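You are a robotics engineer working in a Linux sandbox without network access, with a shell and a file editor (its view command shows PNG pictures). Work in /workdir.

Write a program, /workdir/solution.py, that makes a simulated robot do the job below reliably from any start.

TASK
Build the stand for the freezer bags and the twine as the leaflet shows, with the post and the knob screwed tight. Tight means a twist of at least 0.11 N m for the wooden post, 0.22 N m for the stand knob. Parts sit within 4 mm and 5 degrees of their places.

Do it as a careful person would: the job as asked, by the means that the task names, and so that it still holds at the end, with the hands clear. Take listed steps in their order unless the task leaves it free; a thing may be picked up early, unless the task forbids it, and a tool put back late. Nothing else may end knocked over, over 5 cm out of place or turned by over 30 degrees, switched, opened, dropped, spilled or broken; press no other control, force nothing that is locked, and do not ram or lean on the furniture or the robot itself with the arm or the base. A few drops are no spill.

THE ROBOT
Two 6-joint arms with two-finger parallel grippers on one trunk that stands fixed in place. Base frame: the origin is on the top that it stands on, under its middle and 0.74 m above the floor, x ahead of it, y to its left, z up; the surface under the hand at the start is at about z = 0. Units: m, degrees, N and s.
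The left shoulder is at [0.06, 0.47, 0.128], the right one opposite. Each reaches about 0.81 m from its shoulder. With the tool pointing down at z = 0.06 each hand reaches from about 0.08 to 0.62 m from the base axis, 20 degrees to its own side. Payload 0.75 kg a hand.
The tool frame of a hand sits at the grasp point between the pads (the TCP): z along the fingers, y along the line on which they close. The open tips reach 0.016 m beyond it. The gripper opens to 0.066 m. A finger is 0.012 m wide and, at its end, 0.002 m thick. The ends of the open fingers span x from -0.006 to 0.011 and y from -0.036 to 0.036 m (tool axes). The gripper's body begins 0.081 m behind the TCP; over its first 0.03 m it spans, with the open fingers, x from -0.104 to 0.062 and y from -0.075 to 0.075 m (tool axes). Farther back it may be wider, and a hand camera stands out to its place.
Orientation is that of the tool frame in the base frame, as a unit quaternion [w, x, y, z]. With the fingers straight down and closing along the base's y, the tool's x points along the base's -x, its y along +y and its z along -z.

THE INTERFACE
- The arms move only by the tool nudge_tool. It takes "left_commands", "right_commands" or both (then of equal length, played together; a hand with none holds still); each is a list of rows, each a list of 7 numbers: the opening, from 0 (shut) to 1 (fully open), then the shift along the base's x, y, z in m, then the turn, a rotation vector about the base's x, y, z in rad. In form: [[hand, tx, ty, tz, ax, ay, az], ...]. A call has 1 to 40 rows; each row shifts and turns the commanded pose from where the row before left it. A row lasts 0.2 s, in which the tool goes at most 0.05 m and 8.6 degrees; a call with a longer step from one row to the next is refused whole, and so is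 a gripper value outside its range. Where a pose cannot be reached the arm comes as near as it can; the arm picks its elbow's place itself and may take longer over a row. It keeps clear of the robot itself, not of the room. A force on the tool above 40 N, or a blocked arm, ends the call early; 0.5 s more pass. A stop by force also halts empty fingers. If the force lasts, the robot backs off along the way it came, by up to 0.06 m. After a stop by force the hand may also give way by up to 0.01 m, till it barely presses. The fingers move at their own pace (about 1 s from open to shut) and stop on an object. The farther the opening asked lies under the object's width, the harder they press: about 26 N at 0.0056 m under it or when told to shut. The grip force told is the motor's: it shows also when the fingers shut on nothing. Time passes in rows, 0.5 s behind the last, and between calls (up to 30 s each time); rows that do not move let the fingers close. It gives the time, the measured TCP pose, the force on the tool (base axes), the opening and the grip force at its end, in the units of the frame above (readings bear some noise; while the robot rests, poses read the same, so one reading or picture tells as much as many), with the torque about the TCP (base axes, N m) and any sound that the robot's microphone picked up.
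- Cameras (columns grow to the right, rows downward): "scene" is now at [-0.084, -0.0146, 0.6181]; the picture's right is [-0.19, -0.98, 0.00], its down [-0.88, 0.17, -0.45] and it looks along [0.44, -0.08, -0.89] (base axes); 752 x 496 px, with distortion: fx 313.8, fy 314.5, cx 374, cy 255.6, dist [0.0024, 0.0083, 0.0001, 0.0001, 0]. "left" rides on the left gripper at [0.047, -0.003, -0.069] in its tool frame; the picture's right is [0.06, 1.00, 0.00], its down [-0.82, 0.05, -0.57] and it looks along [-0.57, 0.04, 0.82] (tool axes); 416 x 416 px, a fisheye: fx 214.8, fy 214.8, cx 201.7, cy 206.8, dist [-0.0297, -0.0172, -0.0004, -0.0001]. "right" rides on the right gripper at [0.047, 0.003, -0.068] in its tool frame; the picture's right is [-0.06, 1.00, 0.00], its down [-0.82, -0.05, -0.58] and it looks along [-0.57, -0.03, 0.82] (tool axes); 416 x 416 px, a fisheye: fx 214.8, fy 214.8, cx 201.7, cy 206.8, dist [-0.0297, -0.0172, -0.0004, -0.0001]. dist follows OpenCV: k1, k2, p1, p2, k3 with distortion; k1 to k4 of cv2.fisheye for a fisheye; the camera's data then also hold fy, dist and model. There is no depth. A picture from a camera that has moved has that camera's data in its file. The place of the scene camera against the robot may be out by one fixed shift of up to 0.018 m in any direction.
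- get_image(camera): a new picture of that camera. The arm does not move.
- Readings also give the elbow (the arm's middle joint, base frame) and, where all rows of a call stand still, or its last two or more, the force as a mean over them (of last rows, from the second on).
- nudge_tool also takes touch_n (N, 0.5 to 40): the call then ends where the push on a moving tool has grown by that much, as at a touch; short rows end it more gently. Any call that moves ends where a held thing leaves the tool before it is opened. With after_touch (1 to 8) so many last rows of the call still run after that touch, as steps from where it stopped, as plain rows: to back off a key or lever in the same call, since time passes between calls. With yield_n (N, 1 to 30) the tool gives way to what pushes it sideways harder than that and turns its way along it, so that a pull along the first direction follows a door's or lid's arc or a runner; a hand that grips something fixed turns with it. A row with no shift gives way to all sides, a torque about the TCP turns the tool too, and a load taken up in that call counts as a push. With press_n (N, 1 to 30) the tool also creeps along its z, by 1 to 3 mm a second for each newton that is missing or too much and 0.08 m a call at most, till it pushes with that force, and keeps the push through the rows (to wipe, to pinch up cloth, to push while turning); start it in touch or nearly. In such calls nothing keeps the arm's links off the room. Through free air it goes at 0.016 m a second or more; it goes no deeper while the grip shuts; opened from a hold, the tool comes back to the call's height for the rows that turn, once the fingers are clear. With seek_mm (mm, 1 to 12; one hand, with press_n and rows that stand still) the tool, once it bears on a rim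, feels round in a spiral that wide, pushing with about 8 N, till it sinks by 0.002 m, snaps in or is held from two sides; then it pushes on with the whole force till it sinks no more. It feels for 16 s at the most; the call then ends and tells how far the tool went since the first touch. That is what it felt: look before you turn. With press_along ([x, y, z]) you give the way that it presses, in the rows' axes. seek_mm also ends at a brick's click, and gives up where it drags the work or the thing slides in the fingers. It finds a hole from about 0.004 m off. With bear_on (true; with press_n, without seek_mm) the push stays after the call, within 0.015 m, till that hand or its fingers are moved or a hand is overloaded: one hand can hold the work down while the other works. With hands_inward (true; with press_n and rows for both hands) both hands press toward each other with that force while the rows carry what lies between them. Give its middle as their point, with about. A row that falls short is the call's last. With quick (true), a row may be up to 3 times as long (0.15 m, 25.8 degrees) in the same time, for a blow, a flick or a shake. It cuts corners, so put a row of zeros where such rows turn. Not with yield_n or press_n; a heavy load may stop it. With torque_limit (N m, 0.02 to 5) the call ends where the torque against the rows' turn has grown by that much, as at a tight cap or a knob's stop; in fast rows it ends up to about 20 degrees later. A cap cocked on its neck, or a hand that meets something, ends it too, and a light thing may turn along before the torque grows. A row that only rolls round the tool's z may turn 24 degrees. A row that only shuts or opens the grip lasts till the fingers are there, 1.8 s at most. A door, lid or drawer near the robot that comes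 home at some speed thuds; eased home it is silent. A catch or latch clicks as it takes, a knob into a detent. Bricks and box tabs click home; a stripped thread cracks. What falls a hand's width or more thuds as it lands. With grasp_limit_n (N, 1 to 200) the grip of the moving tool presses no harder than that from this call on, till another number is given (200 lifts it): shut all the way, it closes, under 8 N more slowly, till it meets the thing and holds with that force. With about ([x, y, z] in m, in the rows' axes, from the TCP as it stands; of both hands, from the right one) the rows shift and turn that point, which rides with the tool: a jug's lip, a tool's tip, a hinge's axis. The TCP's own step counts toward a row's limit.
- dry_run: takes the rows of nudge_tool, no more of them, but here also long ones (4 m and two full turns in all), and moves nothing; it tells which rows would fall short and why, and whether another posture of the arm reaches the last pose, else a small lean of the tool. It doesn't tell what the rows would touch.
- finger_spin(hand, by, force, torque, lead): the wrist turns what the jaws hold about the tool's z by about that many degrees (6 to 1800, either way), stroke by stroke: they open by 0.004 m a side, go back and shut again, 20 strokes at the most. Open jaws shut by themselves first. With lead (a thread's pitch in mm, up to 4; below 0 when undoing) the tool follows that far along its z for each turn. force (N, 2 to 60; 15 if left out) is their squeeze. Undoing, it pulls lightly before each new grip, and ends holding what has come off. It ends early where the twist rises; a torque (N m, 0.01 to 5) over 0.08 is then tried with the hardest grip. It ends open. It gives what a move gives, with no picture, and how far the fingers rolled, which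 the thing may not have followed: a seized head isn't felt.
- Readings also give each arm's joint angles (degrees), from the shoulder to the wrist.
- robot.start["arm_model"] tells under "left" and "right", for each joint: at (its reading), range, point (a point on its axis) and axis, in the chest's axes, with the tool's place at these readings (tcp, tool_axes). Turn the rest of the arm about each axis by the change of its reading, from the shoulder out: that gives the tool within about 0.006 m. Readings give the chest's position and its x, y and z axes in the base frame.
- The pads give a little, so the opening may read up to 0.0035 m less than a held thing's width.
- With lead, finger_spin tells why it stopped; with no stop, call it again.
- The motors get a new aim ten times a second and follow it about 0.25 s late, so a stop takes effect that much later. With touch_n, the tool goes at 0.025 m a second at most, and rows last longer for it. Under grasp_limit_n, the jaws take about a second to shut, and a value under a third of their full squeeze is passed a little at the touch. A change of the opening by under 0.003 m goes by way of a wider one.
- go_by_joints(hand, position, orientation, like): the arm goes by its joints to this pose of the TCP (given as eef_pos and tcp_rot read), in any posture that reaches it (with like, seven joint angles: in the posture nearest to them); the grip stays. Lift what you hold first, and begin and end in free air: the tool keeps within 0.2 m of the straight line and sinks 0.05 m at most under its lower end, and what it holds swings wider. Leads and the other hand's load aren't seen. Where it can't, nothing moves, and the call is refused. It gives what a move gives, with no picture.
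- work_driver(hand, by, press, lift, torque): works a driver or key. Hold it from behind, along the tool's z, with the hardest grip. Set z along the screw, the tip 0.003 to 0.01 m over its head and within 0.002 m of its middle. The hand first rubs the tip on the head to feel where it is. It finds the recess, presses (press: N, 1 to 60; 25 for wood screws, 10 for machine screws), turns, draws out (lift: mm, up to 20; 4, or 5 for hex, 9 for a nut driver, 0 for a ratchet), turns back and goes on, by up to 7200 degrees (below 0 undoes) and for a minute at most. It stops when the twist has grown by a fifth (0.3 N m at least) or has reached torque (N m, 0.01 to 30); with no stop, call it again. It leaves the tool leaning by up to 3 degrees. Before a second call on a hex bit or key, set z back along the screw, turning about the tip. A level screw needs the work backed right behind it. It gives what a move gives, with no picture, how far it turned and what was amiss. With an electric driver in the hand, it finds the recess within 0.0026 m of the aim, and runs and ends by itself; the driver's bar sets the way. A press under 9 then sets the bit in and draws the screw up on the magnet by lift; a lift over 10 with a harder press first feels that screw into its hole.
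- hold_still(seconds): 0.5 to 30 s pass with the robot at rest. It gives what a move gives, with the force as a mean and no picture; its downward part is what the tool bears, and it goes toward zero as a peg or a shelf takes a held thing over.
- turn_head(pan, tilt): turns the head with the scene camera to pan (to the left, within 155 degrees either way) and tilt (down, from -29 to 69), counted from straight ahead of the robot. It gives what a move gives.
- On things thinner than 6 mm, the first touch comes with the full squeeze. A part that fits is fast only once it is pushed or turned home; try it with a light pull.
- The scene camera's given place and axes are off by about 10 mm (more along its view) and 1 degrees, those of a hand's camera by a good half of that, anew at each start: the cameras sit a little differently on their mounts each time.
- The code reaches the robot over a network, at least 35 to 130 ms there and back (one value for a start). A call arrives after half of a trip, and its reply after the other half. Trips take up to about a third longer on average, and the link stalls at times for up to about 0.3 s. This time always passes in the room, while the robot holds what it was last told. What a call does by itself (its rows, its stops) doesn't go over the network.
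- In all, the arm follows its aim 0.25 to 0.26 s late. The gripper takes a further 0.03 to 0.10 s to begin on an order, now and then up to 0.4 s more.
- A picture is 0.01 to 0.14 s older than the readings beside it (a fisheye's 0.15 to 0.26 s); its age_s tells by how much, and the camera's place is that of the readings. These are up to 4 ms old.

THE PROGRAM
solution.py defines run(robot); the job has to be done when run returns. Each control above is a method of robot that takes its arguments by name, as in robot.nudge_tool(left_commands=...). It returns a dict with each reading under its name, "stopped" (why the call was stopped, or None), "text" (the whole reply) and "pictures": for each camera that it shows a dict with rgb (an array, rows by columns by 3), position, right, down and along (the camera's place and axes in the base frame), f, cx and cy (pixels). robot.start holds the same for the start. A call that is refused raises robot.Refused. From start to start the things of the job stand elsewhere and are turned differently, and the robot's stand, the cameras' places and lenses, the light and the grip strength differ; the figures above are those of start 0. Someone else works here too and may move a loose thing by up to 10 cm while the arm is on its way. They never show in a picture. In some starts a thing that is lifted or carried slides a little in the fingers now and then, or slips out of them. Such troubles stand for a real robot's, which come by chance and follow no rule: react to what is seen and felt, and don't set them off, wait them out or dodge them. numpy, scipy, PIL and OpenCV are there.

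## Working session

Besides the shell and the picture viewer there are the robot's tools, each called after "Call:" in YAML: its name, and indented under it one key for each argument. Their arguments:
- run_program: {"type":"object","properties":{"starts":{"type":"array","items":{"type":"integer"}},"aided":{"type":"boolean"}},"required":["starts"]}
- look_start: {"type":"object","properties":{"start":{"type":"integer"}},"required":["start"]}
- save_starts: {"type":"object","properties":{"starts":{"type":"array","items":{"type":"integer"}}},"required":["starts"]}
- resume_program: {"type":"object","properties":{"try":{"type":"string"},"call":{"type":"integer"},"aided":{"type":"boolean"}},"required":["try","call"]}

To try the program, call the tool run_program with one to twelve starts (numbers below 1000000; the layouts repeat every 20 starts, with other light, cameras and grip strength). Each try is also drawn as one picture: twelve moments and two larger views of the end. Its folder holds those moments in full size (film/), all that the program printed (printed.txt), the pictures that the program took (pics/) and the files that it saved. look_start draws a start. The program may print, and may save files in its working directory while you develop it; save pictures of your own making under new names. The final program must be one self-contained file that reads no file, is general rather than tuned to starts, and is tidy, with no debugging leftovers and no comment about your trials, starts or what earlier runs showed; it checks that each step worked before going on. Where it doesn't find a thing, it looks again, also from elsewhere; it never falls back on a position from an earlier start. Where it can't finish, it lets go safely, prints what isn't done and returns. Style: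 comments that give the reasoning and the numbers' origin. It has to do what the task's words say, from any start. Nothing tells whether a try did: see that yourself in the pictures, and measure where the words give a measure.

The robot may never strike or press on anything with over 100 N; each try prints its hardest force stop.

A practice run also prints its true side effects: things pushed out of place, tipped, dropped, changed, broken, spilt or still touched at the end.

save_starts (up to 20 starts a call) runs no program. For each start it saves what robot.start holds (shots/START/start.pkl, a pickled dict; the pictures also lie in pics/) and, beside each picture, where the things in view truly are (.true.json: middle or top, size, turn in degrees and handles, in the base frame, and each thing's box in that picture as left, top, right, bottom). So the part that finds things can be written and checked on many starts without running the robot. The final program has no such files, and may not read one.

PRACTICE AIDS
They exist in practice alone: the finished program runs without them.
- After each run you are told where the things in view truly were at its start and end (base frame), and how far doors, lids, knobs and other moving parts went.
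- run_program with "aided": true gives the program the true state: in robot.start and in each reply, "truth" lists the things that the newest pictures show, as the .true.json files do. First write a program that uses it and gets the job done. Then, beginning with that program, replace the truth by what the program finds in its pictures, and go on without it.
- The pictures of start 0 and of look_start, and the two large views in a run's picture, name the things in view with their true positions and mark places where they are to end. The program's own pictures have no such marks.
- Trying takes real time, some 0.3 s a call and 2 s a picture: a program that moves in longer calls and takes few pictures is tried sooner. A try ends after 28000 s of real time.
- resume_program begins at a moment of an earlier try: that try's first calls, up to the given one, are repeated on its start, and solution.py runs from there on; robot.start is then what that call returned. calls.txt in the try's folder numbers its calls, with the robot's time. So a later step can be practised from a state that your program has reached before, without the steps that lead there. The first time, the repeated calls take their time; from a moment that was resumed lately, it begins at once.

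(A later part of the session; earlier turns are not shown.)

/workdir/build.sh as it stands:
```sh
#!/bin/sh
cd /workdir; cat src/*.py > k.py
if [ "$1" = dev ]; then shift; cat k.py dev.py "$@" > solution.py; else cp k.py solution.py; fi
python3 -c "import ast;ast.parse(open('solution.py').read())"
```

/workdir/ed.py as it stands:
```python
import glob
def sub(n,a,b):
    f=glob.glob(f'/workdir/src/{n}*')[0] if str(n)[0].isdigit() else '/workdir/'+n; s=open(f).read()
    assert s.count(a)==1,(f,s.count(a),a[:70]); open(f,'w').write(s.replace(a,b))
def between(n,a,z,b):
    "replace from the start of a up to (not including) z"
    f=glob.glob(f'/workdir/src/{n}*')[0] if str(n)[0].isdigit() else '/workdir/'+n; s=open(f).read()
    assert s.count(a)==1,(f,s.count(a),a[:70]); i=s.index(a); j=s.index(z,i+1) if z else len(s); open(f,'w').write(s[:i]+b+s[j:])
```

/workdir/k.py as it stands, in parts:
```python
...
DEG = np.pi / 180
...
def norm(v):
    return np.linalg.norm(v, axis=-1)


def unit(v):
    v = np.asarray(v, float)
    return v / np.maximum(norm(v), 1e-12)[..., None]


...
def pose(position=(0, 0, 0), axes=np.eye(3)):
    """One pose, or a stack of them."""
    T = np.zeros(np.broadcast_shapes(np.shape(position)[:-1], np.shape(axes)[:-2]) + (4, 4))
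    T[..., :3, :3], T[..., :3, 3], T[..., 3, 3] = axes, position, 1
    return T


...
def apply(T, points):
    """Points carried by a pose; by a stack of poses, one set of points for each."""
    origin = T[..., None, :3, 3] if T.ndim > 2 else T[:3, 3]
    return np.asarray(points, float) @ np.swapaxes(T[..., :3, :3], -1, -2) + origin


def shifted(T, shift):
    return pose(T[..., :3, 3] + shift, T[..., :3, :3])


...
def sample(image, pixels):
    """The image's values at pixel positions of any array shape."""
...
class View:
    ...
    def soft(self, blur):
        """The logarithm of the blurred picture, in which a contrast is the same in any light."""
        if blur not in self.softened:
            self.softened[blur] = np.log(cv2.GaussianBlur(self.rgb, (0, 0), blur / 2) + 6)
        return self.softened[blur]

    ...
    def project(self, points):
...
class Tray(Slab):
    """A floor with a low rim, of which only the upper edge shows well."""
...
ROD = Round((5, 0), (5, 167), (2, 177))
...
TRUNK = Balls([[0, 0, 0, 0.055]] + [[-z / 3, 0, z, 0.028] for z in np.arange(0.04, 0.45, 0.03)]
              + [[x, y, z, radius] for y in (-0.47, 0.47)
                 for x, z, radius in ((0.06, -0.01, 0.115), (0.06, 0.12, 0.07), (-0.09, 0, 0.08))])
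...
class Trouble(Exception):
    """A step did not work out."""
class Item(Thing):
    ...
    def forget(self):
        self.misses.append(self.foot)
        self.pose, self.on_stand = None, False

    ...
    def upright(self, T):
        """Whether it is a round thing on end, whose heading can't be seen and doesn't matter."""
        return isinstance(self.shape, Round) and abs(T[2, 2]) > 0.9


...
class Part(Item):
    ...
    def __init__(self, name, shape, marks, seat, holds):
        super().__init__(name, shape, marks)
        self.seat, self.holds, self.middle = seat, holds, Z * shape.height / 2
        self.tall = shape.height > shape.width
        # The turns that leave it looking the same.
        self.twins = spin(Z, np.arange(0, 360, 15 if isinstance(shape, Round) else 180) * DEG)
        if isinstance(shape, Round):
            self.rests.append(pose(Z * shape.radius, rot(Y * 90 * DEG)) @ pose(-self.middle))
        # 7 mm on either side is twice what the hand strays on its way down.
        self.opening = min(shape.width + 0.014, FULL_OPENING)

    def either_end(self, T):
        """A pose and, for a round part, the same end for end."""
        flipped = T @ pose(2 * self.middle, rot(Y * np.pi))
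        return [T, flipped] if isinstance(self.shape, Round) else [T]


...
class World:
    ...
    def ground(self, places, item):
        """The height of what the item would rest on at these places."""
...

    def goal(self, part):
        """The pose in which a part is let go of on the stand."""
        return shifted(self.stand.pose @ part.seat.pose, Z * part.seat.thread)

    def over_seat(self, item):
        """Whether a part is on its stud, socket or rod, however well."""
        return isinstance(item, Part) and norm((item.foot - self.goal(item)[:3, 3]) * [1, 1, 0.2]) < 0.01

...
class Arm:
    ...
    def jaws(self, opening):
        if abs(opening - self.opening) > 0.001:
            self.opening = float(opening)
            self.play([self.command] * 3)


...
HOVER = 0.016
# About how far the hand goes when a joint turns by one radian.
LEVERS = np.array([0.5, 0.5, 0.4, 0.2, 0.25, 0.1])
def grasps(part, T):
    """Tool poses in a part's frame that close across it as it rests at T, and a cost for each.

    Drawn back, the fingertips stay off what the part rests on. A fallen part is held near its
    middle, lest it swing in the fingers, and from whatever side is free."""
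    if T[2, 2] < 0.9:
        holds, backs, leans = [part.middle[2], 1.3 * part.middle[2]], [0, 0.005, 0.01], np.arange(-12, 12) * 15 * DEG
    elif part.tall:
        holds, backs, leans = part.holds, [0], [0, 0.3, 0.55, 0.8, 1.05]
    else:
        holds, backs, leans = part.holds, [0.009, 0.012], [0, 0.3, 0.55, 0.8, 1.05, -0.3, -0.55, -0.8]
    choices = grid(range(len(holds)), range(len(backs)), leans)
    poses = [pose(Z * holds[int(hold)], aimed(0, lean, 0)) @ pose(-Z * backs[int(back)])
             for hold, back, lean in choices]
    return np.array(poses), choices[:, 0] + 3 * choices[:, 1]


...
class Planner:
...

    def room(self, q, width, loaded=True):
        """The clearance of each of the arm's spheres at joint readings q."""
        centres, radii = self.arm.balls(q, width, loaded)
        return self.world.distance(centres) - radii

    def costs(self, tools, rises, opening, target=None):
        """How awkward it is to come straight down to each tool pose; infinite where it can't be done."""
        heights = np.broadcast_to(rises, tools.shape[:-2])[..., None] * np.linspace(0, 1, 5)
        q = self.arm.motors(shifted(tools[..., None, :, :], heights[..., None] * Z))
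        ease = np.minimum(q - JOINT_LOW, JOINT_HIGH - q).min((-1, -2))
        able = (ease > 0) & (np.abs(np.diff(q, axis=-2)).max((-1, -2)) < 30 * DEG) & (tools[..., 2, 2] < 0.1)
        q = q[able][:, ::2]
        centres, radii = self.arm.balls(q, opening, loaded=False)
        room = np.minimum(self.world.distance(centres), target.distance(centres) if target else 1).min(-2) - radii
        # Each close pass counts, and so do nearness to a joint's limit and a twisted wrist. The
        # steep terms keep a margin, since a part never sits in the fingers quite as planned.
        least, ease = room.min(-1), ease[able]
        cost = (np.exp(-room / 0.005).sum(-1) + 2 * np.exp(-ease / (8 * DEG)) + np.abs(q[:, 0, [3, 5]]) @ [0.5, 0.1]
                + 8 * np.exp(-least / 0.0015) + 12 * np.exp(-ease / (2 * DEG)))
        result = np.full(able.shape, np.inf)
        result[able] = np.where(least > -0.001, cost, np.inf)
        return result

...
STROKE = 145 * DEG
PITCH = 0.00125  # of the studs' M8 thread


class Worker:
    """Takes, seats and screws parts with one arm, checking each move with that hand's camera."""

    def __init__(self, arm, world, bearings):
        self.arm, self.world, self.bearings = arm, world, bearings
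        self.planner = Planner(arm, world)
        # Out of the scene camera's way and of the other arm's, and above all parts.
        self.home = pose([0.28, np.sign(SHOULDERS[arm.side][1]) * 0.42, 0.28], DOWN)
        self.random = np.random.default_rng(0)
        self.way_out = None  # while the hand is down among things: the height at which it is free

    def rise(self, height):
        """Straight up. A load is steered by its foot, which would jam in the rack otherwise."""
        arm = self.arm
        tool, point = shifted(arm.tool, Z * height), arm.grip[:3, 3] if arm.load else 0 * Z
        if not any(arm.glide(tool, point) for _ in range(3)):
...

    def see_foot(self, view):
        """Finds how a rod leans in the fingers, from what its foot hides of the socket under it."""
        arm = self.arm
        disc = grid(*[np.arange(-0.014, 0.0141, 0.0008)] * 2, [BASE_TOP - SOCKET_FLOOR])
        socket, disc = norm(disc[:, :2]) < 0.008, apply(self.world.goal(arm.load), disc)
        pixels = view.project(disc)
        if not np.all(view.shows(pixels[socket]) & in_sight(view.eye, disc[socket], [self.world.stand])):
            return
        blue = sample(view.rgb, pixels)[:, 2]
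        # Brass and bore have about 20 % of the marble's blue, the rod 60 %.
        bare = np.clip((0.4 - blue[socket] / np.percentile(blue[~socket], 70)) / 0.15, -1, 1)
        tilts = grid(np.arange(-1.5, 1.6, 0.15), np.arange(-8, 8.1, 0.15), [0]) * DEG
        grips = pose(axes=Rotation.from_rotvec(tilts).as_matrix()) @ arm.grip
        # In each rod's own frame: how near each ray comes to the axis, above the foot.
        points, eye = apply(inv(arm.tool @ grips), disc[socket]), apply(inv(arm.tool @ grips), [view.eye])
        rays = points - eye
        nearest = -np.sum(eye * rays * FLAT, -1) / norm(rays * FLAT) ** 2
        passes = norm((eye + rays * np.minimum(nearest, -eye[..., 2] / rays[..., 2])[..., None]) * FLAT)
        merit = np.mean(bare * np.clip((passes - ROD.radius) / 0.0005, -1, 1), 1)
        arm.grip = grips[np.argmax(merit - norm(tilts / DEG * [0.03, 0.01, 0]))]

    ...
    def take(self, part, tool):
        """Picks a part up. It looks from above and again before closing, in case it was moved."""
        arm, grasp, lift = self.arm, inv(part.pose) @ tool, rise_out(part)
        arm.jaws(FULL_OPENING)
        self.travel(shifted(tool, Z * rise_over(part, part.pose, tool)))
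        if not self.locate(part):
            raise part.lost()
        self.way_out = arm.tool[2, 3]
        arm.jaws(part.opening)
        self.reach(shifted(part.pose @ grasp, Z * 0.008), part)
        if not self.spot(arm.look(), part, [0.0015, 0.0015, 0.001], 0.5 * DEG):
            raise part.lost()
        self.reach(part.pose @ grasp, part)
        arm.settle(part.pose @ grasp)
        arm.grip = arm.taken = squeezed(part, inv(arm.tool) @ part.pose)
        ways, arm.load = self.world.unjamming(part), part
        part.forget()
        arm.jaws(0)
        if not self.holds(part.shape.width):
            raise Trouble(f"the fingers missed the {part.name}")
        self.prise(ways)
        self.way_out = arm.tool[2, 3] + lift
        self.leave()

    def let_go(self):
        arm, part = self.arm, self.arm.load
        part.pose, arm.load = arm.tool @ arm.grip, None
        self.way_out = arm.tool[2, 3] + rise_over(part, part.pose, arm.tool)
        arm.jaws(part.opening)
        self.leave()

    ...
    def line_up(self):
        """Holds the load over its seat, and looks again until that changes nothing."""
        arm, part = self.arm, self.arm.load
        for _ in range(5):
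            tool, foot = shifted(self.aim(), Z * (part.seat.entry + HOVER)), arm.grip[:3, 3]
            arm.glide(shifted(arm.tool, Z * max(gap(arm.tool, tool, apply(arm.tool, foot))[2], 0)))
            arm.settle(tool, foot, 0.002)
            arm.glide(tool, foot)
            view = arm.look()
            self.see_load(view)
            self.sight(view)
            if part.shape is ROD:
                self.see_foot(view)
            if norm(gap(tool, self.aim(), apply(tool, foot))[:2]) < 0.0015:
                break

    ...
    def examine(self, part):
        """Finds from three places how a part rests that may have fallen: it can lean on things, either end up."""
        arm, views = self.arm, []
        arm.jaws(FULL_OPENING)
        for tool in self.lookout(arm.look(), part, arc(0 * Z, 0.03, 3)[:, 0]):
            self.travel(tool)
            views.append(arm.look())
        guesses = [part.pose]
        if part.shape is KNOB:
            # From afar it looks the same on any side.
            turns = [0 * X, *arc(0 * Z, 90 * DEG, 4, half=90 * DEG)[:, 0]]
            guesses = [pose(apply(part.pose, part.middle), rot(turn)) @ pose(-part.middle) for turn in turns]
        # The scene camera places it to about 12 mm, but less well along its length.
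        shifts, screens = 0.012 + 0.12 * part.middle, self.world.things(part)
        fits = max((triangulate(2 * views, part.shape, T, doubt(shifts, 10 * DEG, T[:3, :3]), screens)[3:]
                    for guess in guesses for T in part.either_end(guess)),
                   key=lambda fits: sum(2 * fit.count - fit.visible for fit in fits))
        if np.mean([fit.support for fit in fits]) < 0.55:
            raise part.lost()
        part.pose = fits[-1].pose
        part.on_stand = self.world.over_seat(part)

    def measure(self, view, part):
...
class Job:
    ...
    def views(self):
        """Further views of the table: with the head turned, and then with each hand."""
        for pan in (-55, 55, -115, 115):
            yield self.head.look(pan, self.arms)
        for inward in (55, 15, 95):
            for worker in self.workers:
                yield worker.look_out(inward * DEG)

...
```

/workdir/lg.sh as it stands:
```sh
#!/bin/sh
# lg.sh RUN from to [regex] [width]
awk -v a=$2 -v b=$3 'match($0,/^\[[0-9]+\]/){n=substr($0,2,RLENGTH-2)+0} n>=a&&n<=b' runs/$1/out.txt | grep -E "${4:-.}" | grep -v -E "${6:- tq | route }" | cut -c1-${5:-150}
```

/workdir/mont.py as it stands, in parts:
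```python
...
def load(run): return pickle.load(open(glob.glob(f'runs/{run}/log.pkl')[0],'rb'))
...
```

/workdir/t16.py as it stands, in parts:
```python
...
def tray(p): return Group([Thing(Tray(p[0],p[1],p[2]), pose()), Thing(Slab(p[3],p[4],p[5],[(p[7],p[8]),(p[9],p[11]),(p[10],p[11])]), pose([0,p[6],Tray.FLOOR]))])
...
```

```bash
cd /workdir; python3 - <<'E'
from ed import *
# berth to the robot's own body
sub(60,'''# About how far the hand goes when''','''# The robot stops its arms about this far from its own body.
BERTH = 0.022
# About how far the hand goes when''')
sub(60,'''    def room(self, q, width, loaded=True):
        """The clearance of each of the arm's spheres at joint readings q."""
        centres, radii = self.arm.balls(q, width, loaded)
        return self.world.distance(centres) - radii
''','''    def room(self, q, width, loaded=True, target=None):
        """The clearance of each of the arm's spheres at joint readings q; the target is one more thing in the way."""
        centres, radii = self.arm.balls(q, width, loaded)
        distance = np.minimum(self.world.distance(centres), TRUNK.distance(centres) - BERTH)
        return np.minimum(distance, target.distance(centres) if target else 1) - radii
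''')
sub(60,'''        centres, radii = self.arm.balls(q, opening, loaded=False)
        room = np.minimum(self.world.distance(centres), target.distance(centres) if target else 1).min(-2) - radii
''','''        room = self.room(q, opening, False, target).min(-2)
''')
between(60,'    if T[2, 2] < 0.9:','    elif part.tall','''    if T[2, 2] < 0.9:
        holds, backs = part.shape.height * np.array([0.5, 0.65, 0.35, 0.8]), [0, 0.005, 0.009, 0.012]
        leans = np.arange(-180, 180, 15) * DEG
''')
sub(40,'''        # 7 mm on either side is twice''','''        self.fallen = False
        self.left_pointing = 0 * Z  # the direction of its axis when the fingers last let go of it
        # 7 mm on either side is twice''')
sub(70,'''PITCH = 0.00125  # of the studs' M8 thread
''','''PITCH = 0.00125  # of the studs' M8 thread


def pointedness(view, T):
    """How much better a point explains the upper end of a rod at T than a blunt end does.

    The mirror's streaks all run along the rod, so only changes along its length count. They are
    taken in lanes, which end one after the other at a point; two lanes beside the rod take out
    the edges behind it. Held upright, a point gets about 0 and a foot -0.2 to -0.4."""
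    axis, tip = T[:3, 2], apply(T, Z * ROD.height)
    lanes = np.outer([-6.3, -4, -3.2, -0.7, 0.7, 3.2, 4, 6.3], unit(np.cross(axis, view.eye - tip)))
    ends = np.arange(-6, 6, 0.5)[:, None, None] - [[7, 7, 5, 0, 0, 5, 7, 7], [1, 1, 0.5, 0, 0, 0.5, 1, 1]]
    before, after = (sample(view.soft(1), view.project(tip + (lanes + (ends + step)[..., None] * axis) / 1000))
                     for step in (-1, 1))
    changes = np.sqrt(np.minimum(norm(after - before) / 0.15, 1))
    pointed, blunt = np.max(changes @ [-1, 1, 1, 1, 1, 1, 1, -1], 0) / 6
    return pointed - blunt
''')
sub(70,'''        part.forget()
        arm.jaws(0)
''','''        part.forget()
        part.left_pointing = 0 * Z
        arm.jaws(0)
''')
sub(70,'''        part.pose, arm.load = arm.tool @ arm.grip, None
''','''        part.pose, arm.load = arm.tool @ arm.grip, None
        part.left_pointing = part.pose[:3, 2]
''')
sub(70,'''            if part.shape is ROD:
                self.see_foot(view)
''','''            if part.shape is ROD:
                self.see_point(view)
                self.see_foot(view)
''')
sub(70,'''    def see_foot(self, view):''','''    def see_point(self, view):
        """Makes sure that a rod which had fallen is held point up; its ends show much better now than they did."""
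        arm = self.arm
        if arm.load.fallen and pointedness(view, arm.tool @ arm.grip) < -0.16:
            arm.grip = arm.taken = arm.load.either_end(arm.grip)[1]
            raise Trouble("the rod is held point down")

    def see_foot(self, view):''')
sub(70,'''        part.pose = fits[-1].pose
        part.on_stand = self.world.over_seat(part)
''','''        part.pose, part.fallen = self.world.surfaced(part, fits[-1].pose, views[-1].eye), True
        if part.shape is ROD:
            # One that stands has not turned over, and one that the hand has laid down is as it was left.
            known = Z if part.upright(part.pose) else part.left_pointing
            part.pose = max(part.either_end(part.pose),
                            key=lambda T: T[:3, 2] @ known + np.mean([pointedness(view, T) for view in views]))
        part.on_stand = self.world.over_seat(part)
''')
sub(40,'''    def goal(self, part):''','''    def surfaced(self, part, T, eye):
        """A part's pose, brought nearer to the eye that saw it till it isn't sunk in the table or a tray."""
        balls, nearer = part.shape.balls(), eye - apply(T, part.middle)
        centres = apply(T, balls[:, :3])
        sunk = np.minimum(self.ground(centres, part), Tray.FLOOR) + balls[:, 3] - centres[:, 2]
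        return shifted(T, nearer / nearer[2] * sunk.max(initial=0))

    def goal(self, part):''')
E
./build.sh dev
```

```text
(no output)
```

Call:
run_program:
  starts: [77,79,60,61,43,47,48,49,50,42]
  aided: true

```text
start 77: the program ran to its end; ended at 1058 s after 905 calls; force stops 0; side effects: none; picture: runs/040_start77/film.png
truly, at the start (base frame, m): marble base middle [0.286, 0.041, 0.02], turned 27.0 degrees; pointed rod middle [0.35, 0.365, 0.093], turned -85.0 degrees; pointed rod middle [0.354, 0.311, 0.093], turned -85.0 degrees; freezer bag roll middle [0.376, -0.376, 0.065], turned 72.0 degrees; twine spool middle [0.16, -0.127, 0.05], turned 14.0 degrees; wooden yoke middle [0.273, -0.207, 0.021], turned -87.0 degrees; wooden post middle [0.36, 0.251, 0.085], turned 95.0 degrees; stand knob middle [0.178, 0.22, 0.012], turned 106.0 degrees; post tray middle [0.315, 0.303, 0.017], turned -85.0 degrees; refill tray middle [0.323, -0.204, 0.01], turned -87.0 degrees; bag stand leaflet middle [0.566, 0.102, 0.133], turned -97.0 degrees
truly, at the end (base frame, m): marble base middle [0.286, 0.041, 0.02], turned 27.0 degrees; pointed rod middle [0.343, 0.07, 0.095], turned -134.0 degrees; pointed rod middle [0.228, 0.013, 0.095], turned -89.0 degrees; freezer bag roll middle [0.228, 0.012, 0.091], turned -141.0 degrees; twine spool middle [0.343, 0.07, 0.076], turned -3.0 degrees; wooden yoke middle [0.285, 0.042, 0.171], turned 26.0 degrees; wooden post middle [0.286, 0.041, 0.107], turned 92.0 degrees; stand knob middle [0.286, 0.041, 0.188], turned 32.0 degrees; post tray middle [0.315, 0.303, 0.017], turned -85.0 degrees; refill tray middle [0.323, -0.204, 0.01], turned -87.0 degrees; blue dish cloth middle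 [0.24, -0.698, 0.019], its own corners [[0.335, -0.759, 0.004], [0.288, -0.667, 0.002], [0.203, -0.607, 0.001], [0.198, -0.808, 0.002]], 26% lying open
[905] The stand is built.

start 79: the program ran to its end; ended at 1057 s after 929 calls; force stops 0; side effects: none; picture: runs/040_start79/film.png
truly, at the start (base frame, m): marble base middle [0.218, -0.001, 0.02], turned -159.0 degrees; pointed rod middle [0.302, 0.285, 0.093], turned -77.0 degrees; pointed rod middle [0.314, 0.232, 0.093], turned -77.0 degrees; freezer bag roll middle [0.276, -0.155, 0.065], turned 59.0 degrees; twine spool middle [0.127, -0.188, 0.05], turned -3.0 degrees; wooden yoke middle [0.212, -0.307, 0.021], turned -93.0 degrees; wooden post middle [0.327, 0.174, 0.085], turned 103.0 degrees; stand knob middle [0.284, 0.394, 0.012], turned 89.0 degrees; bag stand leaflet middle [0.505, -0.02, 0.133], turned -91.0 degrees; post tray middle [0.276, 0.22, 0.017], turned -77.0 degrees; refill tray middle [0.261, -0.31, 0.01], turned -93.0 degrees
truly, at the end (base frame, m): marble base middle [0.174, -0.061, 0.02], turned -160.0 degrees; pointed rod middle [0.236, -0.041, 0.095], turned -121.0 degrees; pointed rod middle [0.114, -0.081, 0.095], turned -175.0 degrees; freezer bag roll middle [0.114, -0.082, 0.091], turned 49.0 degrees; twine spool middle [0.235, -0.038, 0.076], turned 61.0 degrees; wooden yoke middle [0.175, -0.061, 0.171], turned -165.0 degrees; wooden post middle [0.174, -0.061, 0.107], turned 77.0 degrees; stand knob middle [0.174, -0.061, 0.188], turned -147.0 degrees; refill tray middle [0.261, -0.31, 0.01], turned -93.0 degrees; post tray middle [0.276, 0.22, 0.017], turned -77.0 degrees; blue dish cloth middle [0.19, -0.748, 0.019], its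 own corners [[0.285, -0.809, 0.004], [0.238, -0.716, 0.002], [0.153, -0.657, 0.001], [0.149, -0.858, 0.002]], 26% lying open
[929] The stand is built.

start 60: the program ran to its end; ended at 1090 s after 923 calls; force stops 0; side effects: none; picture: runs/040_start60/film.png
truly, at the start (base frame, m): marble base middle [0.208, -0.012, 0.02], turned -177.0 degrees; pointed rod middle [0.341, 0.272, 0.093], turned -80.0 degrees; pointed rod middle [0.351, 0.219, 0.093], turned -80.0 degrees; freezer bag roll middle [0.209, -0.163, 0.065], turned -21.0 degrees; twine spool middle [0.383, -0.13, 0.05], turned -17.0 degrees; wooden yoke middle [0.272, -0.363, 0.021], turned -96.0 degrees; wooden post middle [0.362, 0.16, 0.085], turned 100.0 degrees; stand knob middle [0.438, -0.03, 0.012], turned 102.0 degrees; post tray middle [0.312, 0.208, 0.017], turned -80.0 degrees; bag stand leaflet middle [0.591, -0.084, 0.133], turned -91.0 degrees; refill tray middle [0.322, -0.368, 0.01], turned -96.0 degrees
truly, at the end (base frame, m): marble base middle [0.208, -0.012, 0.02], turned -178.0 degrees; pointed rod middle [0.272, -0.009, 0.095], turned -138.0 degrees; pointed rod middle [0.144, -0.015, 0.095], turned -121.0 degrees; freezer bag roll middle [0.144, -0.016, 0.091], turned -49.0 degrees; twine spool middle [0.271, -0.008, 0.076], turned 16.0 degrees; wooden yoke middle [0.209, -0.012, 0.171], turned -178.0 degrees; wooden post middle [0.208, -0.012, 0.107], turned 13.0 degrees; stand knob middle [0.208, -0.012, 0.188], turned 49.0 degrees; refill tray middle [0.322, -0.368, 0.01], turned -96.0 degrees; post tray middle [0.312, 0.208, 0.017], turned -80.0 degrees
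[923] The stand is built.

start 61: the program ran to its end; ended at 1111 s after 957 calls; force stops 0; side effects: none; picture: runs/040_start61/film.png
truly, at the start (base frame, m): marble base middle [0.386, -0.028, 0.02], turned -138.0 degrees; pointed rod middle [0.395, 0.341, 0.093], turned -78.0 degrees; pointed rod middle [0.406, 0.288, 0.093], turned -78.0 degrees; freezer bag roll middle [0.423, -0.258, 0.069], turned -129.0 degrees; twine spool middle [0.22, -0.242, 0.05], turned 8.0 degrees; wooden yoke middle [0.337, -0.272, 0.021], turned -89.0 degrees; wooden post middle [0.418, 0.229, 0.085], turned 102.0 degrees; stand knob middle [0.216, 0.055, 0.012], turned -177.0 degrees; refill tray middle [0.387, -0.271, 0.01], turned -89.0 degrees; bag stand leaflet middle [0.628, 0.029, 0.133], turned -89.0 degrees; post tray middle [0.368, 0.276, 0.017], turned -78.0 degrees
truly, at the end (base frame, m): marble base middle [0.299, -0.035, 0.02], turned -149.0 degrees; pointed rod middle [0.354, -0.002, 0.095], turned -120.0 degrees; pointed rod middle [0.244, -0.068, 0.095], turned -165.0 degrees; freezer bag roll middle [0.244, -0.069, 0.091], turned -82.0 degrees; twine spool middle [0.353, 0.0, 0.076], turned -37.0 degrees; wooden yoke middle [0.299, -0.036, 0.171], turned -149.0 degrees; wooden post middle [0.299, -0.035, 0.107], turned -18.0 degrees; stand knob middle [0.299, -0.035, 0.188], turned 58.0 degrees; post tray middle [0.368, 0.276, 0.017], turned -78.0 degrees; refill tray middle [0.387, -0.271, 0.01], turned -89.0 degrees; blue dish cloth middle [0.29, -0.748, 0.019], its own corners [[0.385, -0.809, 0.004], [0.338, -0.717, 0.002], [0.253, -0.657, 0.001], [0.248, -0.858, 0.002]], 26% lying open
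[635] Trying again, since the twine spool does not sit right
[957] The stand is built.

start 43: the program ran to its end; ended at 1153 s after 947 calls; force stops 0; side effects: none; picture: runs/040_start43/film.png
truly, at the start (base frame, m): marble base middle [0.267, 0.013, 0.02], turned -67.0 degrees; pointed rod middle [0.338, 0.4, 0.093], turned -76.0 degrees; pointed rod middle [0.352, 0.347, 0.093], turned -76.0 degrees; freezer bag roll middle [0.418, -0.075, 0.065], turned -156.0 degrees; twine spool middle [0.109, -0.29, 0.05], turned -11.0 degrees; wooden yoke middle [0.284, -0.284, 0.021], turned -93.0 degrees; wooden post middle [0.366, 0.289, 0.085], turned 104.0 degrees; stand knob middle [0.425, 0.104, 0.012], turned 61.0 degrees; bag stand leaflet middle [0.575, 0.018, 0.133], turned -89.0 degrees; post tray middle [0.314, 0.334, 0.017], turned -76.0 degrees; refill tray middle [0.334, -0.286, 0.01], turned -93.0 degrees
truly, at the end (base frame, m): marble base middle [0.266, 0.014, 0.02], turned -68.0 degrees; pointed rod middle [0.242, 0.073, 0.095], turned -128.0 degrees; pointed rod middle [0.29, -0.046, 0.095], turned -160.0 degrees; freezer bag roll middle [0.241, 0.073, 0.091], turned -160.0 degrees; twine spool middle [0.29, -0.045, 0.076], turned -140.0 degrees; wooden yoke middle [0.266, 0.014, 0.171], turned 112.0 degrees; wooden post middle [0.266, 0.014, 0.107], turned 143.0 degrees; stand knob middle [0.266, 0.014, 0.188], turned -122.0 degrees; post tray middle [0.314, 0.334, 0.017], turned -76.0 degrees; refill tray middle [0.334, -0.286, 0.01], turned -93.0 degrees; blue dish cloth middle [0.24, -0.698, 0.019], its own corners [[0.335, -0.759, 0.004], [0.288, -0.667, 0.002], [0.203, -0.607, 0.001], [0.198, -0.808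, 0.002]], 26% lying open
[947] The stand is built.

start 47: the program ran to its end; ended at 669 s after 600 calls; force stops 0; side effects: bs bags is still touched; picture: runs/040_start47/film.png
truly, at the start (base frame, m): marble base middle [0.277, 0.049, 0.02], turned -174.0 degrees; pointed rod middle [0.295, 0.313, 0.093], turned -90.0 degrees; pointed rod middle [0.295, 0.259, 0.093], turned -90.0 degrees; freezer bag roll middle [0.234, -0.074, 0.065], turned 22.0 degrees; twine spool middle [0.392, -0.375, 0.05], turned 43.0 degrees; wooden yoke middle [0.198, -0.273, 0.021], turned -91.0 degrees; wooden post middle [0.295, 0.199, 0.085], turned 90.0 degrees; stand knob middle [0.389, 0.364, 0.012], turned -20.0 degrees; bag stand leaflet middle [0.531, -0.101, 0.133], turned -89.0 degrees; post tray middle [0.255, 0.255, 0.017], turned -90.0 degrees; refill tray middle [0.248, -0.273, 0.01], turned -91.0 degrees
truly, at the end (base frame, m): marble base middle [0.277, 0.049, 0.02], turned -174.0 degrees; pointed rod middle [0.34, 0.057, 0.095], turned -99.0 degrees; pointed rod middle [0.213, 0.042, 0.095], turned -69.0 degrees; freezer bag roll middle [0.341, 0.061, 0.132], turned -31.0 degrees; twine spool middle [0.392, -0.375, 0.05], turned 43.0 degrees; wooden yoke middle [0.198, -0.273, 0.021], turned -91.0 degrees; wooden post middle [0.277, 0.049, 0.107], turned 95.0 degrees; stand knob middle [0.389, 0.364, 0.012], turned -20.0 degrees; post tray middle [0.255, 0.255, 0.017], turned -90.0 degrees; bag stand leaflet middle [0.531, -0.101, 0.133], turned -89.0 degrees; refill tray middle [0.248, -0.273, 0.01], turned -91.0 degrees; blue dish cloth middle [0.19, -0.748, 0.019], its own corners [[0.285, -0.809, 0.004], [0.238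, -0.716, 0.002], [0.153, -0.657, 0.001], [0.149, -0.858, 0.002]], 26% lying open
[550] Trying again, since the bag roll does not sit right
[600] Trying again, since no clear way for the left arm
[600] Trying again, since no clear way for the left arm
[600] Trying again, since no clear way for the left arm
[600] Trying again, since no clear way for the left arm
[600] Trying again, since no clear way for the left arm
[600] Trying again, since no clear way for the left arm
[600] Given up, since no clear way for the left arm
[600] Trying again, since no clear way for the left arm
[600] Trying again, since no clear way for the left arm
[600] Trying again, since no clear way for the left arm
[600] Trying again, since no clear way for the left arm
[600] Trying again, since no clear way for the left arm
[600] Trying again, since no clear way for the left arm
[600] Trying again, since no clear way for the left arm
[600] Given up, since no clear way for the left arm
[600] Not fitted: bag roll, twine spool, yoke, knob

start 48: the program ran to its end; ended at 1111 s after 989 calls; force stops 0; side effects: none; picture: runs/040_start48/film.png
truly, at the start (base frame, m): marble base middle [0.201, 0.042, 0.02], turned -59.0 degrees; pointed rod middle [0.345, 0.363, 0.093], turned -90.0 degrees; pointed rod middle [0.345, 0.309, 0.093], turned -90.0 degrees; freezer bag roll middle [0.356, -0.381, 0.065], turned -29.0 degrees; twine spool middle [0.419, -0.066, 0.05], turned -98.0 degrees; wooden yoke middle [0.273, -0.234, 0.021], turned -86.0 degrees; wooden post middle [0.345, 0.249, 0.085], turned 90.0 degrees; stand knob middle [0.442, 0.276, 0.012], turned -13.0 degrees; post tray middle [0.305, 0.305, 0.017], turned -90.0 degrees; refill tray middle [0.323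, -0.231, 0.01], turned -86.0 degrees; bag stand leaflet middle [0.594, -0.007, 0.133], turned -91.0 degrees
truly, at the end (base frame, m): marble base middle [0.201, 0.043, 0.02], turned -60.0 degrees; pointed rod middle [0.169, 0.098, 0.095], turned -150.0 degrees; pointed rod middle [0.234, -0.012, 0.095], turned -150.0 degrees; freezer bag roll middle [0.234, -0.014, 0.091], turned 31.0 degrees; twine spool middle [0.169, 0.097, 0.076], turned -112.0 degrees; wooden yoke middle [0.201, 0.042, 0.171], turned 120.0 degrees; wooden post middle [0.201, 0.043, 0.107], turned 75.0 degrees; stand knob middle [0.201, 0.043, 0.188], turned -143.0 degrees; post tray middle [0.305, 0.305, 0.017], turned -90.0 degrees; refill tray middle [0.323, -0.231, 0.01], turned -86.0 degrees; blue dish cloth middle [0.24, -0.698, 0.019], its own corners [[0.335, -0.759, 0.004], [0.288, -0.666, 0.002], [0.203, -0.607, 0.001], [0.199, -0.808, 0.002]], 26% lying open
[989] The stand is built.

start 49: the program ran to its end; ended at 1122 s after 923 calls; force stops 0; side effects: none; picture: runs/040_start49/film.png
truly, at the start (base frame, m): marble base middle [0.291, -0.061, 0.02], turned -93.0 degrees; pointed rod middle [0.398, 0.277, 0.093], turned -116.0 degrees; pointed rod middle [0.374, 0.229, 0.093], turned -116.0 degrees; freezer bag roll middle [0.437, -0.485, 0.065], turned 118.0 degrees; twine spool middle [0.392, -0.161, 0.05], turned 4.0 degrees; wooden yoke middle [0.271, -0.366, 0.021], turned -90.0 degrees; wooden post middle [0.348, 0.175, 0.085], turned 64.0 degrees; stand knob middle [0.196, -0.024, 0.012], turned -81.0 degrees; post tray middle [0.337, 0.243, 0.017], turned -116.0 degrees; bag stand leaflet middle [0.567, -0.132, 0.133], turned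 -94.0 degrees; refill tray middle [0.321, -0.366, 0.01], turned -90.0 degrees
truly, at the end (base frame, m): marble base middle [0.289, -0.044, 0.02], turned -92.0 degrees; pointed rod middle [0.291, 0.019, 0.095], turned -158.0 degrees; pointed rod middle [0.287, -0.109, 0.095], turned -158.0 degrees; freezer bag roll middle [0.286, -0.11, 0.091], turned 176.0 degrees; twine spool middle [0.291, 0.021, 0.076], turned -44.0 degrees; wooden yoke middle [0.289, -0.045, 0.171], turned -92.0 degrees; wooden post middle [0.289, -0.044, 0.107], turned 1.0 degrees; stand knob middle [0.289, -0.044, 0.188], turned -130.0 degrees; refill tray middle [0.321, -0.366, 0.01], turned -90.0 degrees; post tray middle [0.337, 0.243, 0.017], turned -116.0 degrees; bag stand leaflet middle [0.567, -0.132, 0.133], turned -94.0 degrees
[689] Trying again, since the knob is not where it was
[923] The stand is built.

start 50: the program ran to its end; ended at 1174 s after 1000 calls; force stops 0; side effects: none; picture: runs/040_start50/film.png
truly, at the start (base frame, m): marble base middle [0.164, 0.023, 0.02], turned 80.0 degrees; pointed rod middle [0.392, 0.382, 0.093], turned -85.0 degrees; pointed rod middle [0.397, 0.328, 0.093], turned -85.0 degrees; freezer bag roll middle [0.178, -0.16, 0.065], turned -168.0 degrees; twine spool middle [0.282, -0.438, 0.05], turned -81.0 degrees; wooden yoke middle [0.255, -0.245, 0.021], turned -90.0 degrees; wooden post middle [0.402, 0.268, 0.085], turned 95.0 degrees; stand knob middle [0.201, 0.293, 0.012], turned -87.0 degrees; bag stand leaflet middle [0.548, -0.029, 0.133], turned -99.0 degrees; refill tray middle [0.305, -0.245, 0.01], turned -90.0 degrees; post tray middle [0.357, 0.32, 0.017], turned -85.0 degrees
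truly, at the end (base frame, m): marble base middle [0.162, 0.024, 0.02], turned 79.0 degrees; pointed rod middle [0.175, 0.087, 0.095], turned -141.0 degrees; pointed rod middle [0.15, -0.039, 0.095], turned -110.0 degrees; freezer bag roll middle [0.174, 0.087, 0.091], turned -163.0 degrees; twine spool middle [0.15, -0.039, 0.076], turned -123.0 degrees; wooden yoke middle [0.163, 0.023, 0.171], turned -101.0 degrees; wooden post middle [0.162, 0.024, 0.107], turned 85.0 degrees; stand knob middle [0.162, 0.024, 0.188], turned 173.0 degrees; post tray middle [0.357, 0.32, 0.017], turned -85.0 degrees; refill tray middle [0.305, -0.245, 0.01], turned -90.0 degrees; blue dish cloth middle [0.24, -0.698, 0.019], its own corners [[0.335, -0.759, 0.004], [0.288, -0.666, 0.002], [0.203, -0.607, 0.001], [0.199, -0.808, 0.002]], 26% lying open
[595] Trying again, since the right arm stopped: stopped in row 1 (right hand): the held thing left the tool; the commanded pose is now the measured one
[638] Trying again, since the yoke has slipped
[1000] The stand is built.

start 42: the program ran to its end; ended at 1039 s after 892 calls; force stops 0; side effects: none; picture: runs/040_start42/film.png
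truly, at the start (base frame, m): marble base middle [0.189, -0.057, 0.02], turned 39.0 degrees; pointed rod middle [0.461, 0.344, 0.093], turned -99.0 degrees; pointed rod middle [0.453, 0.29, 0.093], turned -99.0 degrees; freezer bag roll middle [0.509, -0.337, 0.065], turned -100.0 degrees; twine spool middle [0.457, -0.165, 0.05], turned -24.0 degrees; wooden yoke middle [0.305, -0.295, 0.021], turned -90.0 degrees; wooden post middle [0.443, 0.231, 0.085], turned 81.0 degrees; stand knob middle [0.477, 0.087, 0.012], turned -170.0 degrees; post tray middle [0.413, 0.293, 0.017], turned -99.0 degrees; refill tray middle [0.355, -0.295, 0.01], turned -90.0 degrees; bag stand leaflet middle [0.644, 0.006, 0.133], turned -88.0 degrees
truly, at the end (base frame, m): marble base middle [0.193, -0.061, 0.02], turned 36.0 degrees; pointed rod middle [0.246, -0.025, 0.095], turned -151.0 degrees; pointed rod middle [0.14, -0.097, 0.095], turned -153.0 degrees; freezer bag roll middle [0.245, -0.023, 0.091], turned -49.0 degrees; twine spool middle [0.142, -0.098, 0.076], turned 12.0 degrees; wooden yoke middle [0.194, -0.062, 0.171], turned -148.0 degrees; wooden post middle [0.193, -0.061, 0.107], turned -20.0 degrees; stand knob middle [0.193, -0.061, 0.188], turned 91.0 degrees; refill tray middle [0.355, -0.295, 0.01], turned -90.0 degrees; post tray middle [0.413, 0.293, 0.017], turned -99.0 degrees; blue dish cloth middle [0.29, -0.748, 0.019], its own corners [[0.385, -0.808, 0.004], [0.338, -0.716, 0.002], [0.253, -0.657, 0.001], [0.249, -0.858, 0.002]], 26% lying open
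[892] The stand is built.
```

```bash
cd /workdir; ./lg.sh 040_start47 465 601 . 190 | head -60
```

```text
[467]  spot bag roll 0.83:86 moved (-3.0 -1.1 0.6) <0.1 0.3> err(-0.0 2.8 0.6) tilt0 z0.0
[478]  spot bag roll 0.84:85 moved (0.0 -0.2 -0.8) <0.1 0.2> err(0.0 2.6 -0.2) tilt0 z0.0
[491]   glide True 3/2/0.8 3/2/0.7 3/2/0.8 3/6/0.5 6/6/0.1 9/8/1.7 12/12/0.6 2/3/0.5 F -5.3
[493]  load 0.89:72/0.89:72 w 0.0469 slid (-0.1 -0.0 0.1) <-0.1 -0.8 0.1> err(0.4 2.8 -1.4) tilt0 z0.042
[498]  load 0.89:72/0.88:71 w 0.0469 slid (0.1 0.1 -0.0) <0.0 -0.0 -0.0> err(0.6 3.3 -0.9) tilt2 z0.199
[498]  sight left True 0.92:108 moved (0.1 0.3) err(0.2 2.0 0.0) tilt0 z0.0 trim (-0.3 0.3 0.2) <0.0 0.4 -0.1>
[503]  load 0.90:74/0.89:73 w 0.0469 slid (0.2 0.0 -0.1) <-0.1 -0.3 0.1> err(1.2 2.4 -1.1) tilt1 z0.201
[503]  sight left True 0.88:119 moved (0.2 0.3) err(0.4 2.3 0.0) tilt0 z0.0 trim (-0.1 -0.3 0.4) <-0.1 0.3 -0.0>
[506]   glide True 3/3/2.6 3/7/1.5 3/6/1.0 F 3.0
[523]   glide True 12/15/0.5 12/12/0.5 12/12/1.1 12/12/1.0 12/13/0.4 12/12/1.0 10/12/0.6 5/4/0.3 3/4/0.7 2/2/0.6 F 0.7
[528]  load 0.82:67/0.80:66 w 0.0469 slid (-0.1 0.0 0.2) <0.2 0.3 -0.1> err(0.3 2.5 -1.8) tilt1 z0.035
[528]  sight left True 0.94:67 moved (0.1 -0.1) err(0.5 2.2 0.0) tilt0 z0.0 trim (0.2 -0.1 0.2) <0.1 0.1 0.1>
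[530]   glide True 3/4/0.6 2/1/0.8 F 0.8
[550]  sight left True 0.92:78 moved (-0.0 0.1) err(0.5 2.3 0.0) tilt0 z0.0 trim (0.1 -0.1 0.7) <0.1 0.1 -0.0>
[550]  spot bag roll 0.87:87 moved (-0.4 5.3 -0.0) <0.2 0.2> err(0.7 3.3 -0.0) tilt0 z0.026
[550]  inspect bag roll (0.2 5.3 -0.0) true(-0.2 -4.4)
Trying again, since the bag roll does not sit right
[554]  sight head True 0.95:145 moved (0.1 0.1) err(0.5 2.4 0.0) tilt0 z0.0 trim (0.1 -0.0 -0.2) <0.0 -0.0 0.0>
[554]   find leaflet 0.42  3.0s
[554] survey base:2 roll:2 tray:4 tray:8 spoo:9 yoke:9 knob:6
[556]  inspect bag roll False true(-0.2 -4.4)
[559]  sight left True 0.87:183 moved (-0.2 0.1) err(0.3 2.5 0.0) tilt0 z0.0 trim (-0.1 0.2 0.2) <0.1 0.0 0.1>
[559]  spot bag roll 0.83:84 moved (-0.6 4.0 -1.4) <-0.0 -0.0> err(0.4 2.3 -1.4) tilt0 z0.026
[559]  inspect bag roll (-0.2 4.0 -1.4) true(-0.2 -4.4)
[571]  examine bag roll axis [-0.    0.01 -1.  ] 179 err(0.7 1.2 -1.8) tilt0 z0.026 was err(0.4 2.3 -1.4) tilt0 z0.026
[571]  plan seating 12.7 left grasp (0.0 0.0 100.0) lean 32
[575]  spot bag roll 0.86:84 moved (0.2 2.4 3.0) <0.2 0.2> err(0.9 3.7 1.2) tilt0 z0.026
[586]  spot bag roll 0.77:72 moved (-0.2 -0.3 -1.6) <-0.1 0.6> err(0.7 3.3 -0.5) tilt0 z0.026
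[598]   glide True 3/2/0.6 3/1/0.7 3/4/0.7 4/3/1.2 5/5/1.3 8/7/1.3 11/11/1.7 6/5/1.8 F -4.0
[600]  load 0.91:76/0.89:74 w 0.0469 slid (0.1 0.2 0.6) <0.2 -0.9 -0.1> err(0.6 2.6 -1.6) tilt1 z0.067
Trying again, since no clear way for the left arm
Trying again, since no clear way for the left arm
Trying again, since no clear way for the left arm
Trying again, since no clear way for the left arm
Trying again, since no clear way for the left arm
Trying again, since no clear way for the left arm
Given up, since no clear way for the left arm
[600] == stand_back t 668.5
Trying again, since no clear way for the left arm
Trying again, since no clear way for the left arm
Trying again, since no clear way for the left arm
Trying again, since no clear way for the left arm
Trying again, since no clear way for the left arm
Trying again, since no clear way for the left arm
Trying again, since no clear way for the left arm
Given up, since no clear way for the left arm
Not fitted: bag roll, twine spool, yoke, knob
```

```bash
cd /workdir; for f in runs/031_*/out.txt runs/040_*/out.txt; do echo -n "$(echo $f | cut -c6-16) "; awk '/== add (bag|twine)/{p=1} /== add (yoke)/{p=0} p&&/plan seat/{printf " | %s lean%s", substr($5,1,1),$NF} p&&/ load /{z=$NF} p&&/inspect.*\) true/{printf " %s %s est%s %s) %s %s",$4,z,$5,$6,$(NF-1),$NF}' $f; echo; done; ./lg.sh 040_start79 1 930 "==|moved \([0-9-]*[0-9][0-9]\.|moved \([^ ]* -?[0-9][0-9]\.|turn|inspect|Try" 170 | tail -42
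```

```text
031_start26  roll z0.036 est(4.5 1.0) true(4.1 1.9) roll z0.036 est(3.4 1.2) true(4.1 1.9) roll z0.035 est(0.1 1.1) true(0.3 0.7) spool z0.031 est(0.3 0.1) true(-2.9 -0.9)
031_start40 
031_start44  roll z0.03 est(1.4 0.2) true(1.0 0.1) spool z0.03 est(-0.3 0.2) true(-1.0 -0.1)
031_start45  roll z0.031 est(-0.6 -0.4) true(-0.4 -0.3) spool z0.032 est(0.1 -2.6) true(0.4 0.9)
031_start56  roll z0.034 est(-0.9 -0.4) true(0.4 0.2) spool z0.034 est(0.2 -0.3) true(0.2 -1.6)
031_start57 
031_start58  roll z0.035 est(-1.5 1.2) true(1.1 -0.1) spool z0.031 est(1.6 0.1) true(0.2 -0.2)
031_start59 
040_start42  | r lean17 roll z0.032 est(-0.7 -0.6) true(0.2 0.5) | r lean17 spool z0.032 est(-0.2 -1.1) true(-0.6 -1.1)
040_start43  | l lean32 roll z0.034 est(1.5 0.9) true(0.1 -1.1) | r lean17 spool z0.033 est(-0.6 0.3) true(-0.3 0.2)
040_start47  | l lean32 roll z0.035 est(0.2 5.3) true(-0.2 -4.4) roll z0.035 est(-0.2 4.0) true(-0.2 -4.4) | l lean32
040_start48  | r lean17 roll z0.037 est(-1.7 1.1) true(1.9 0.1) | l lean32 spool z0.033 est(-0.8 0.5) true(-1.2 -0.7)
040_start49  | r lean17 roll z0.031 est(-1.7 1.3) true(1.1 -0.7) | l lean60 spool z0.032 est(1.9 -1.0) true(1.0 -1.3)
040_start50  | l lean32 roll z0.036 est(1.7 0.7) true(0.3 -0.7) | r lean17 spool z0.032 est(-0.9 -0.4) true(0.1 -0.2)
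040_start60  | r lean17 roll z0.033 est(-0.5 -1.1) true(0.1 1.8) | r lean32 spool z0.031 est(0.3 -0.7) true(-0.9 -1.8)
040_start61  | r lean17 roll z0.032 est(-1.0 -1.0) true(0.7 0.8) | l lean60 spool z0.032 est(2.8 3.9) true(0.8 -3.0) spool z0.032 est(-0.6 1.9) true(0.8 -3.0)
040_start77  | r lean32 roll z0.034 est(-1.5 -1.3) true(0.8 0.5) | l lean32 spool z0.033 est(0.3 0.1) true(-0.0 -0.0)
040_start79  | r lean0 roll z0.031 est(-0.9 0.0) true(-0.4 -0.8) | r lean17 spool z0.032 est(0.7 -0.5) true(1.2 -0.7)
[145]  turn False (1.2 -1.6 150.6) F [1.4, 0.7, 0.7]
[154]  inspect post (0.1 -0.4 4.4) true(0.0 0.0)
[165]  turn False (0.8 -1.9 149.7) F [0.8, 1.8, -0.1]
[173]  inspect post (-0.0 -0.5 3.3) true(0.0 0.0)
[181]  turn False (-0.0 -1.5 147.6) F [-1.0, -1.0, -1.5]
[189]  inspect post (-0.1 -0.6 2.1) true(0.0 0.0)
[198]  turn False (0.4 -0.9 149.2) F [1.6, 1.9, 3.5]
[206]  inspect post (0.1 -0.4 1.3) true(0.0 0.0)
[238]  turn False (0.0 -0.4 148.3) F [1.2, 1.3, 0.5]
[246]  inspect post (0.1 -0.5 0.4) true(0.0 0.0)
[258]  turn True (1.0 -0.3 146.9) F [1.0, 1.6, 0.6]
[271]  inspect post (-0.2 -0.4 -0.6) true(0.0 0.0)
[271] == add rod t 336.8
[346]  inspect rod (0.3 0.0 -0.1) true(-0.1 0.2)
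[346] == add rod t 415.1
[430]  inspect rod (-0.3 -0.1 0.2) true(0.8 0.2)
[430] == add bag roll t 504.5
[519]  inspect bag roll (-0.9 0.0 2.6) true(-0.4 -0.8)
[519] == add twine spool t 596.0
[600]  inspect twine spool (0.7 -0.5 1.4) true(1.2 -0.7)
[600] == add yoke t 680.2
[658]  inspect yoke (1.6 -0.8 -0.1) true(0.9 0.3)
[658] == add knob t 741.4
[731]  inspect knob (0.8 -0.0 7.2) true(1.3 -0.6)
[737]  inspect knob (0.0 0.3 7.4) true(1.3 -0.6)
[749]  turn False (-0.5 0.8 205.9) F [0.9, 4.7, 1.4]
[757]  inspect knob (0.3 0.7 6.6) true(0.0 0.0)
[771]  turn False (-0.0 1.2 204.7) F [-0.2, 1.9, -0.3]
[778]  inspect knob (0.3 0.2 5.8) true(0.0 0.0)
[792]  turn False (-0.2 0.7 202.2) F [1.0, 1.2, 0.9]
[800]  inspect knob (0.0 0.4 4.9) true(0.0 0.0)
[812]  turn False (-0.0 0.4 202.4) F [0.4, -0.3, -0.1]
[820]  inspect knob (0.3 0.4 3.7) true(0.0 0.0)
[830]  turn False (-0.8 1.1 197.9) F [-0.6, 2.0, 0.2]
[838]  inspect knob (-0.0 0.2 2.9) true(0.0 0.0)
[848]  turn False (-0.1 0.1 199.6) F [0.8, 2.3, 0.4]
[856]  inspect knob (0.2 0.5 2.0) true(0.0 0.0)
[876]  turn False (-0.3 1.3 198.2) F [0.0, 4.1, -0.2]
[884]  inspect knob (-0.2 0.2 0.9) true(0.0 0.0)
[917]  turn True (-0.4 0.1 198.3) F [1.2, 0.6, -0.4]
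[927]  inspect knob (-0.0 0.3 -0.3) true(0.0 0.0)
[927] == stand_back t 1050.9
```

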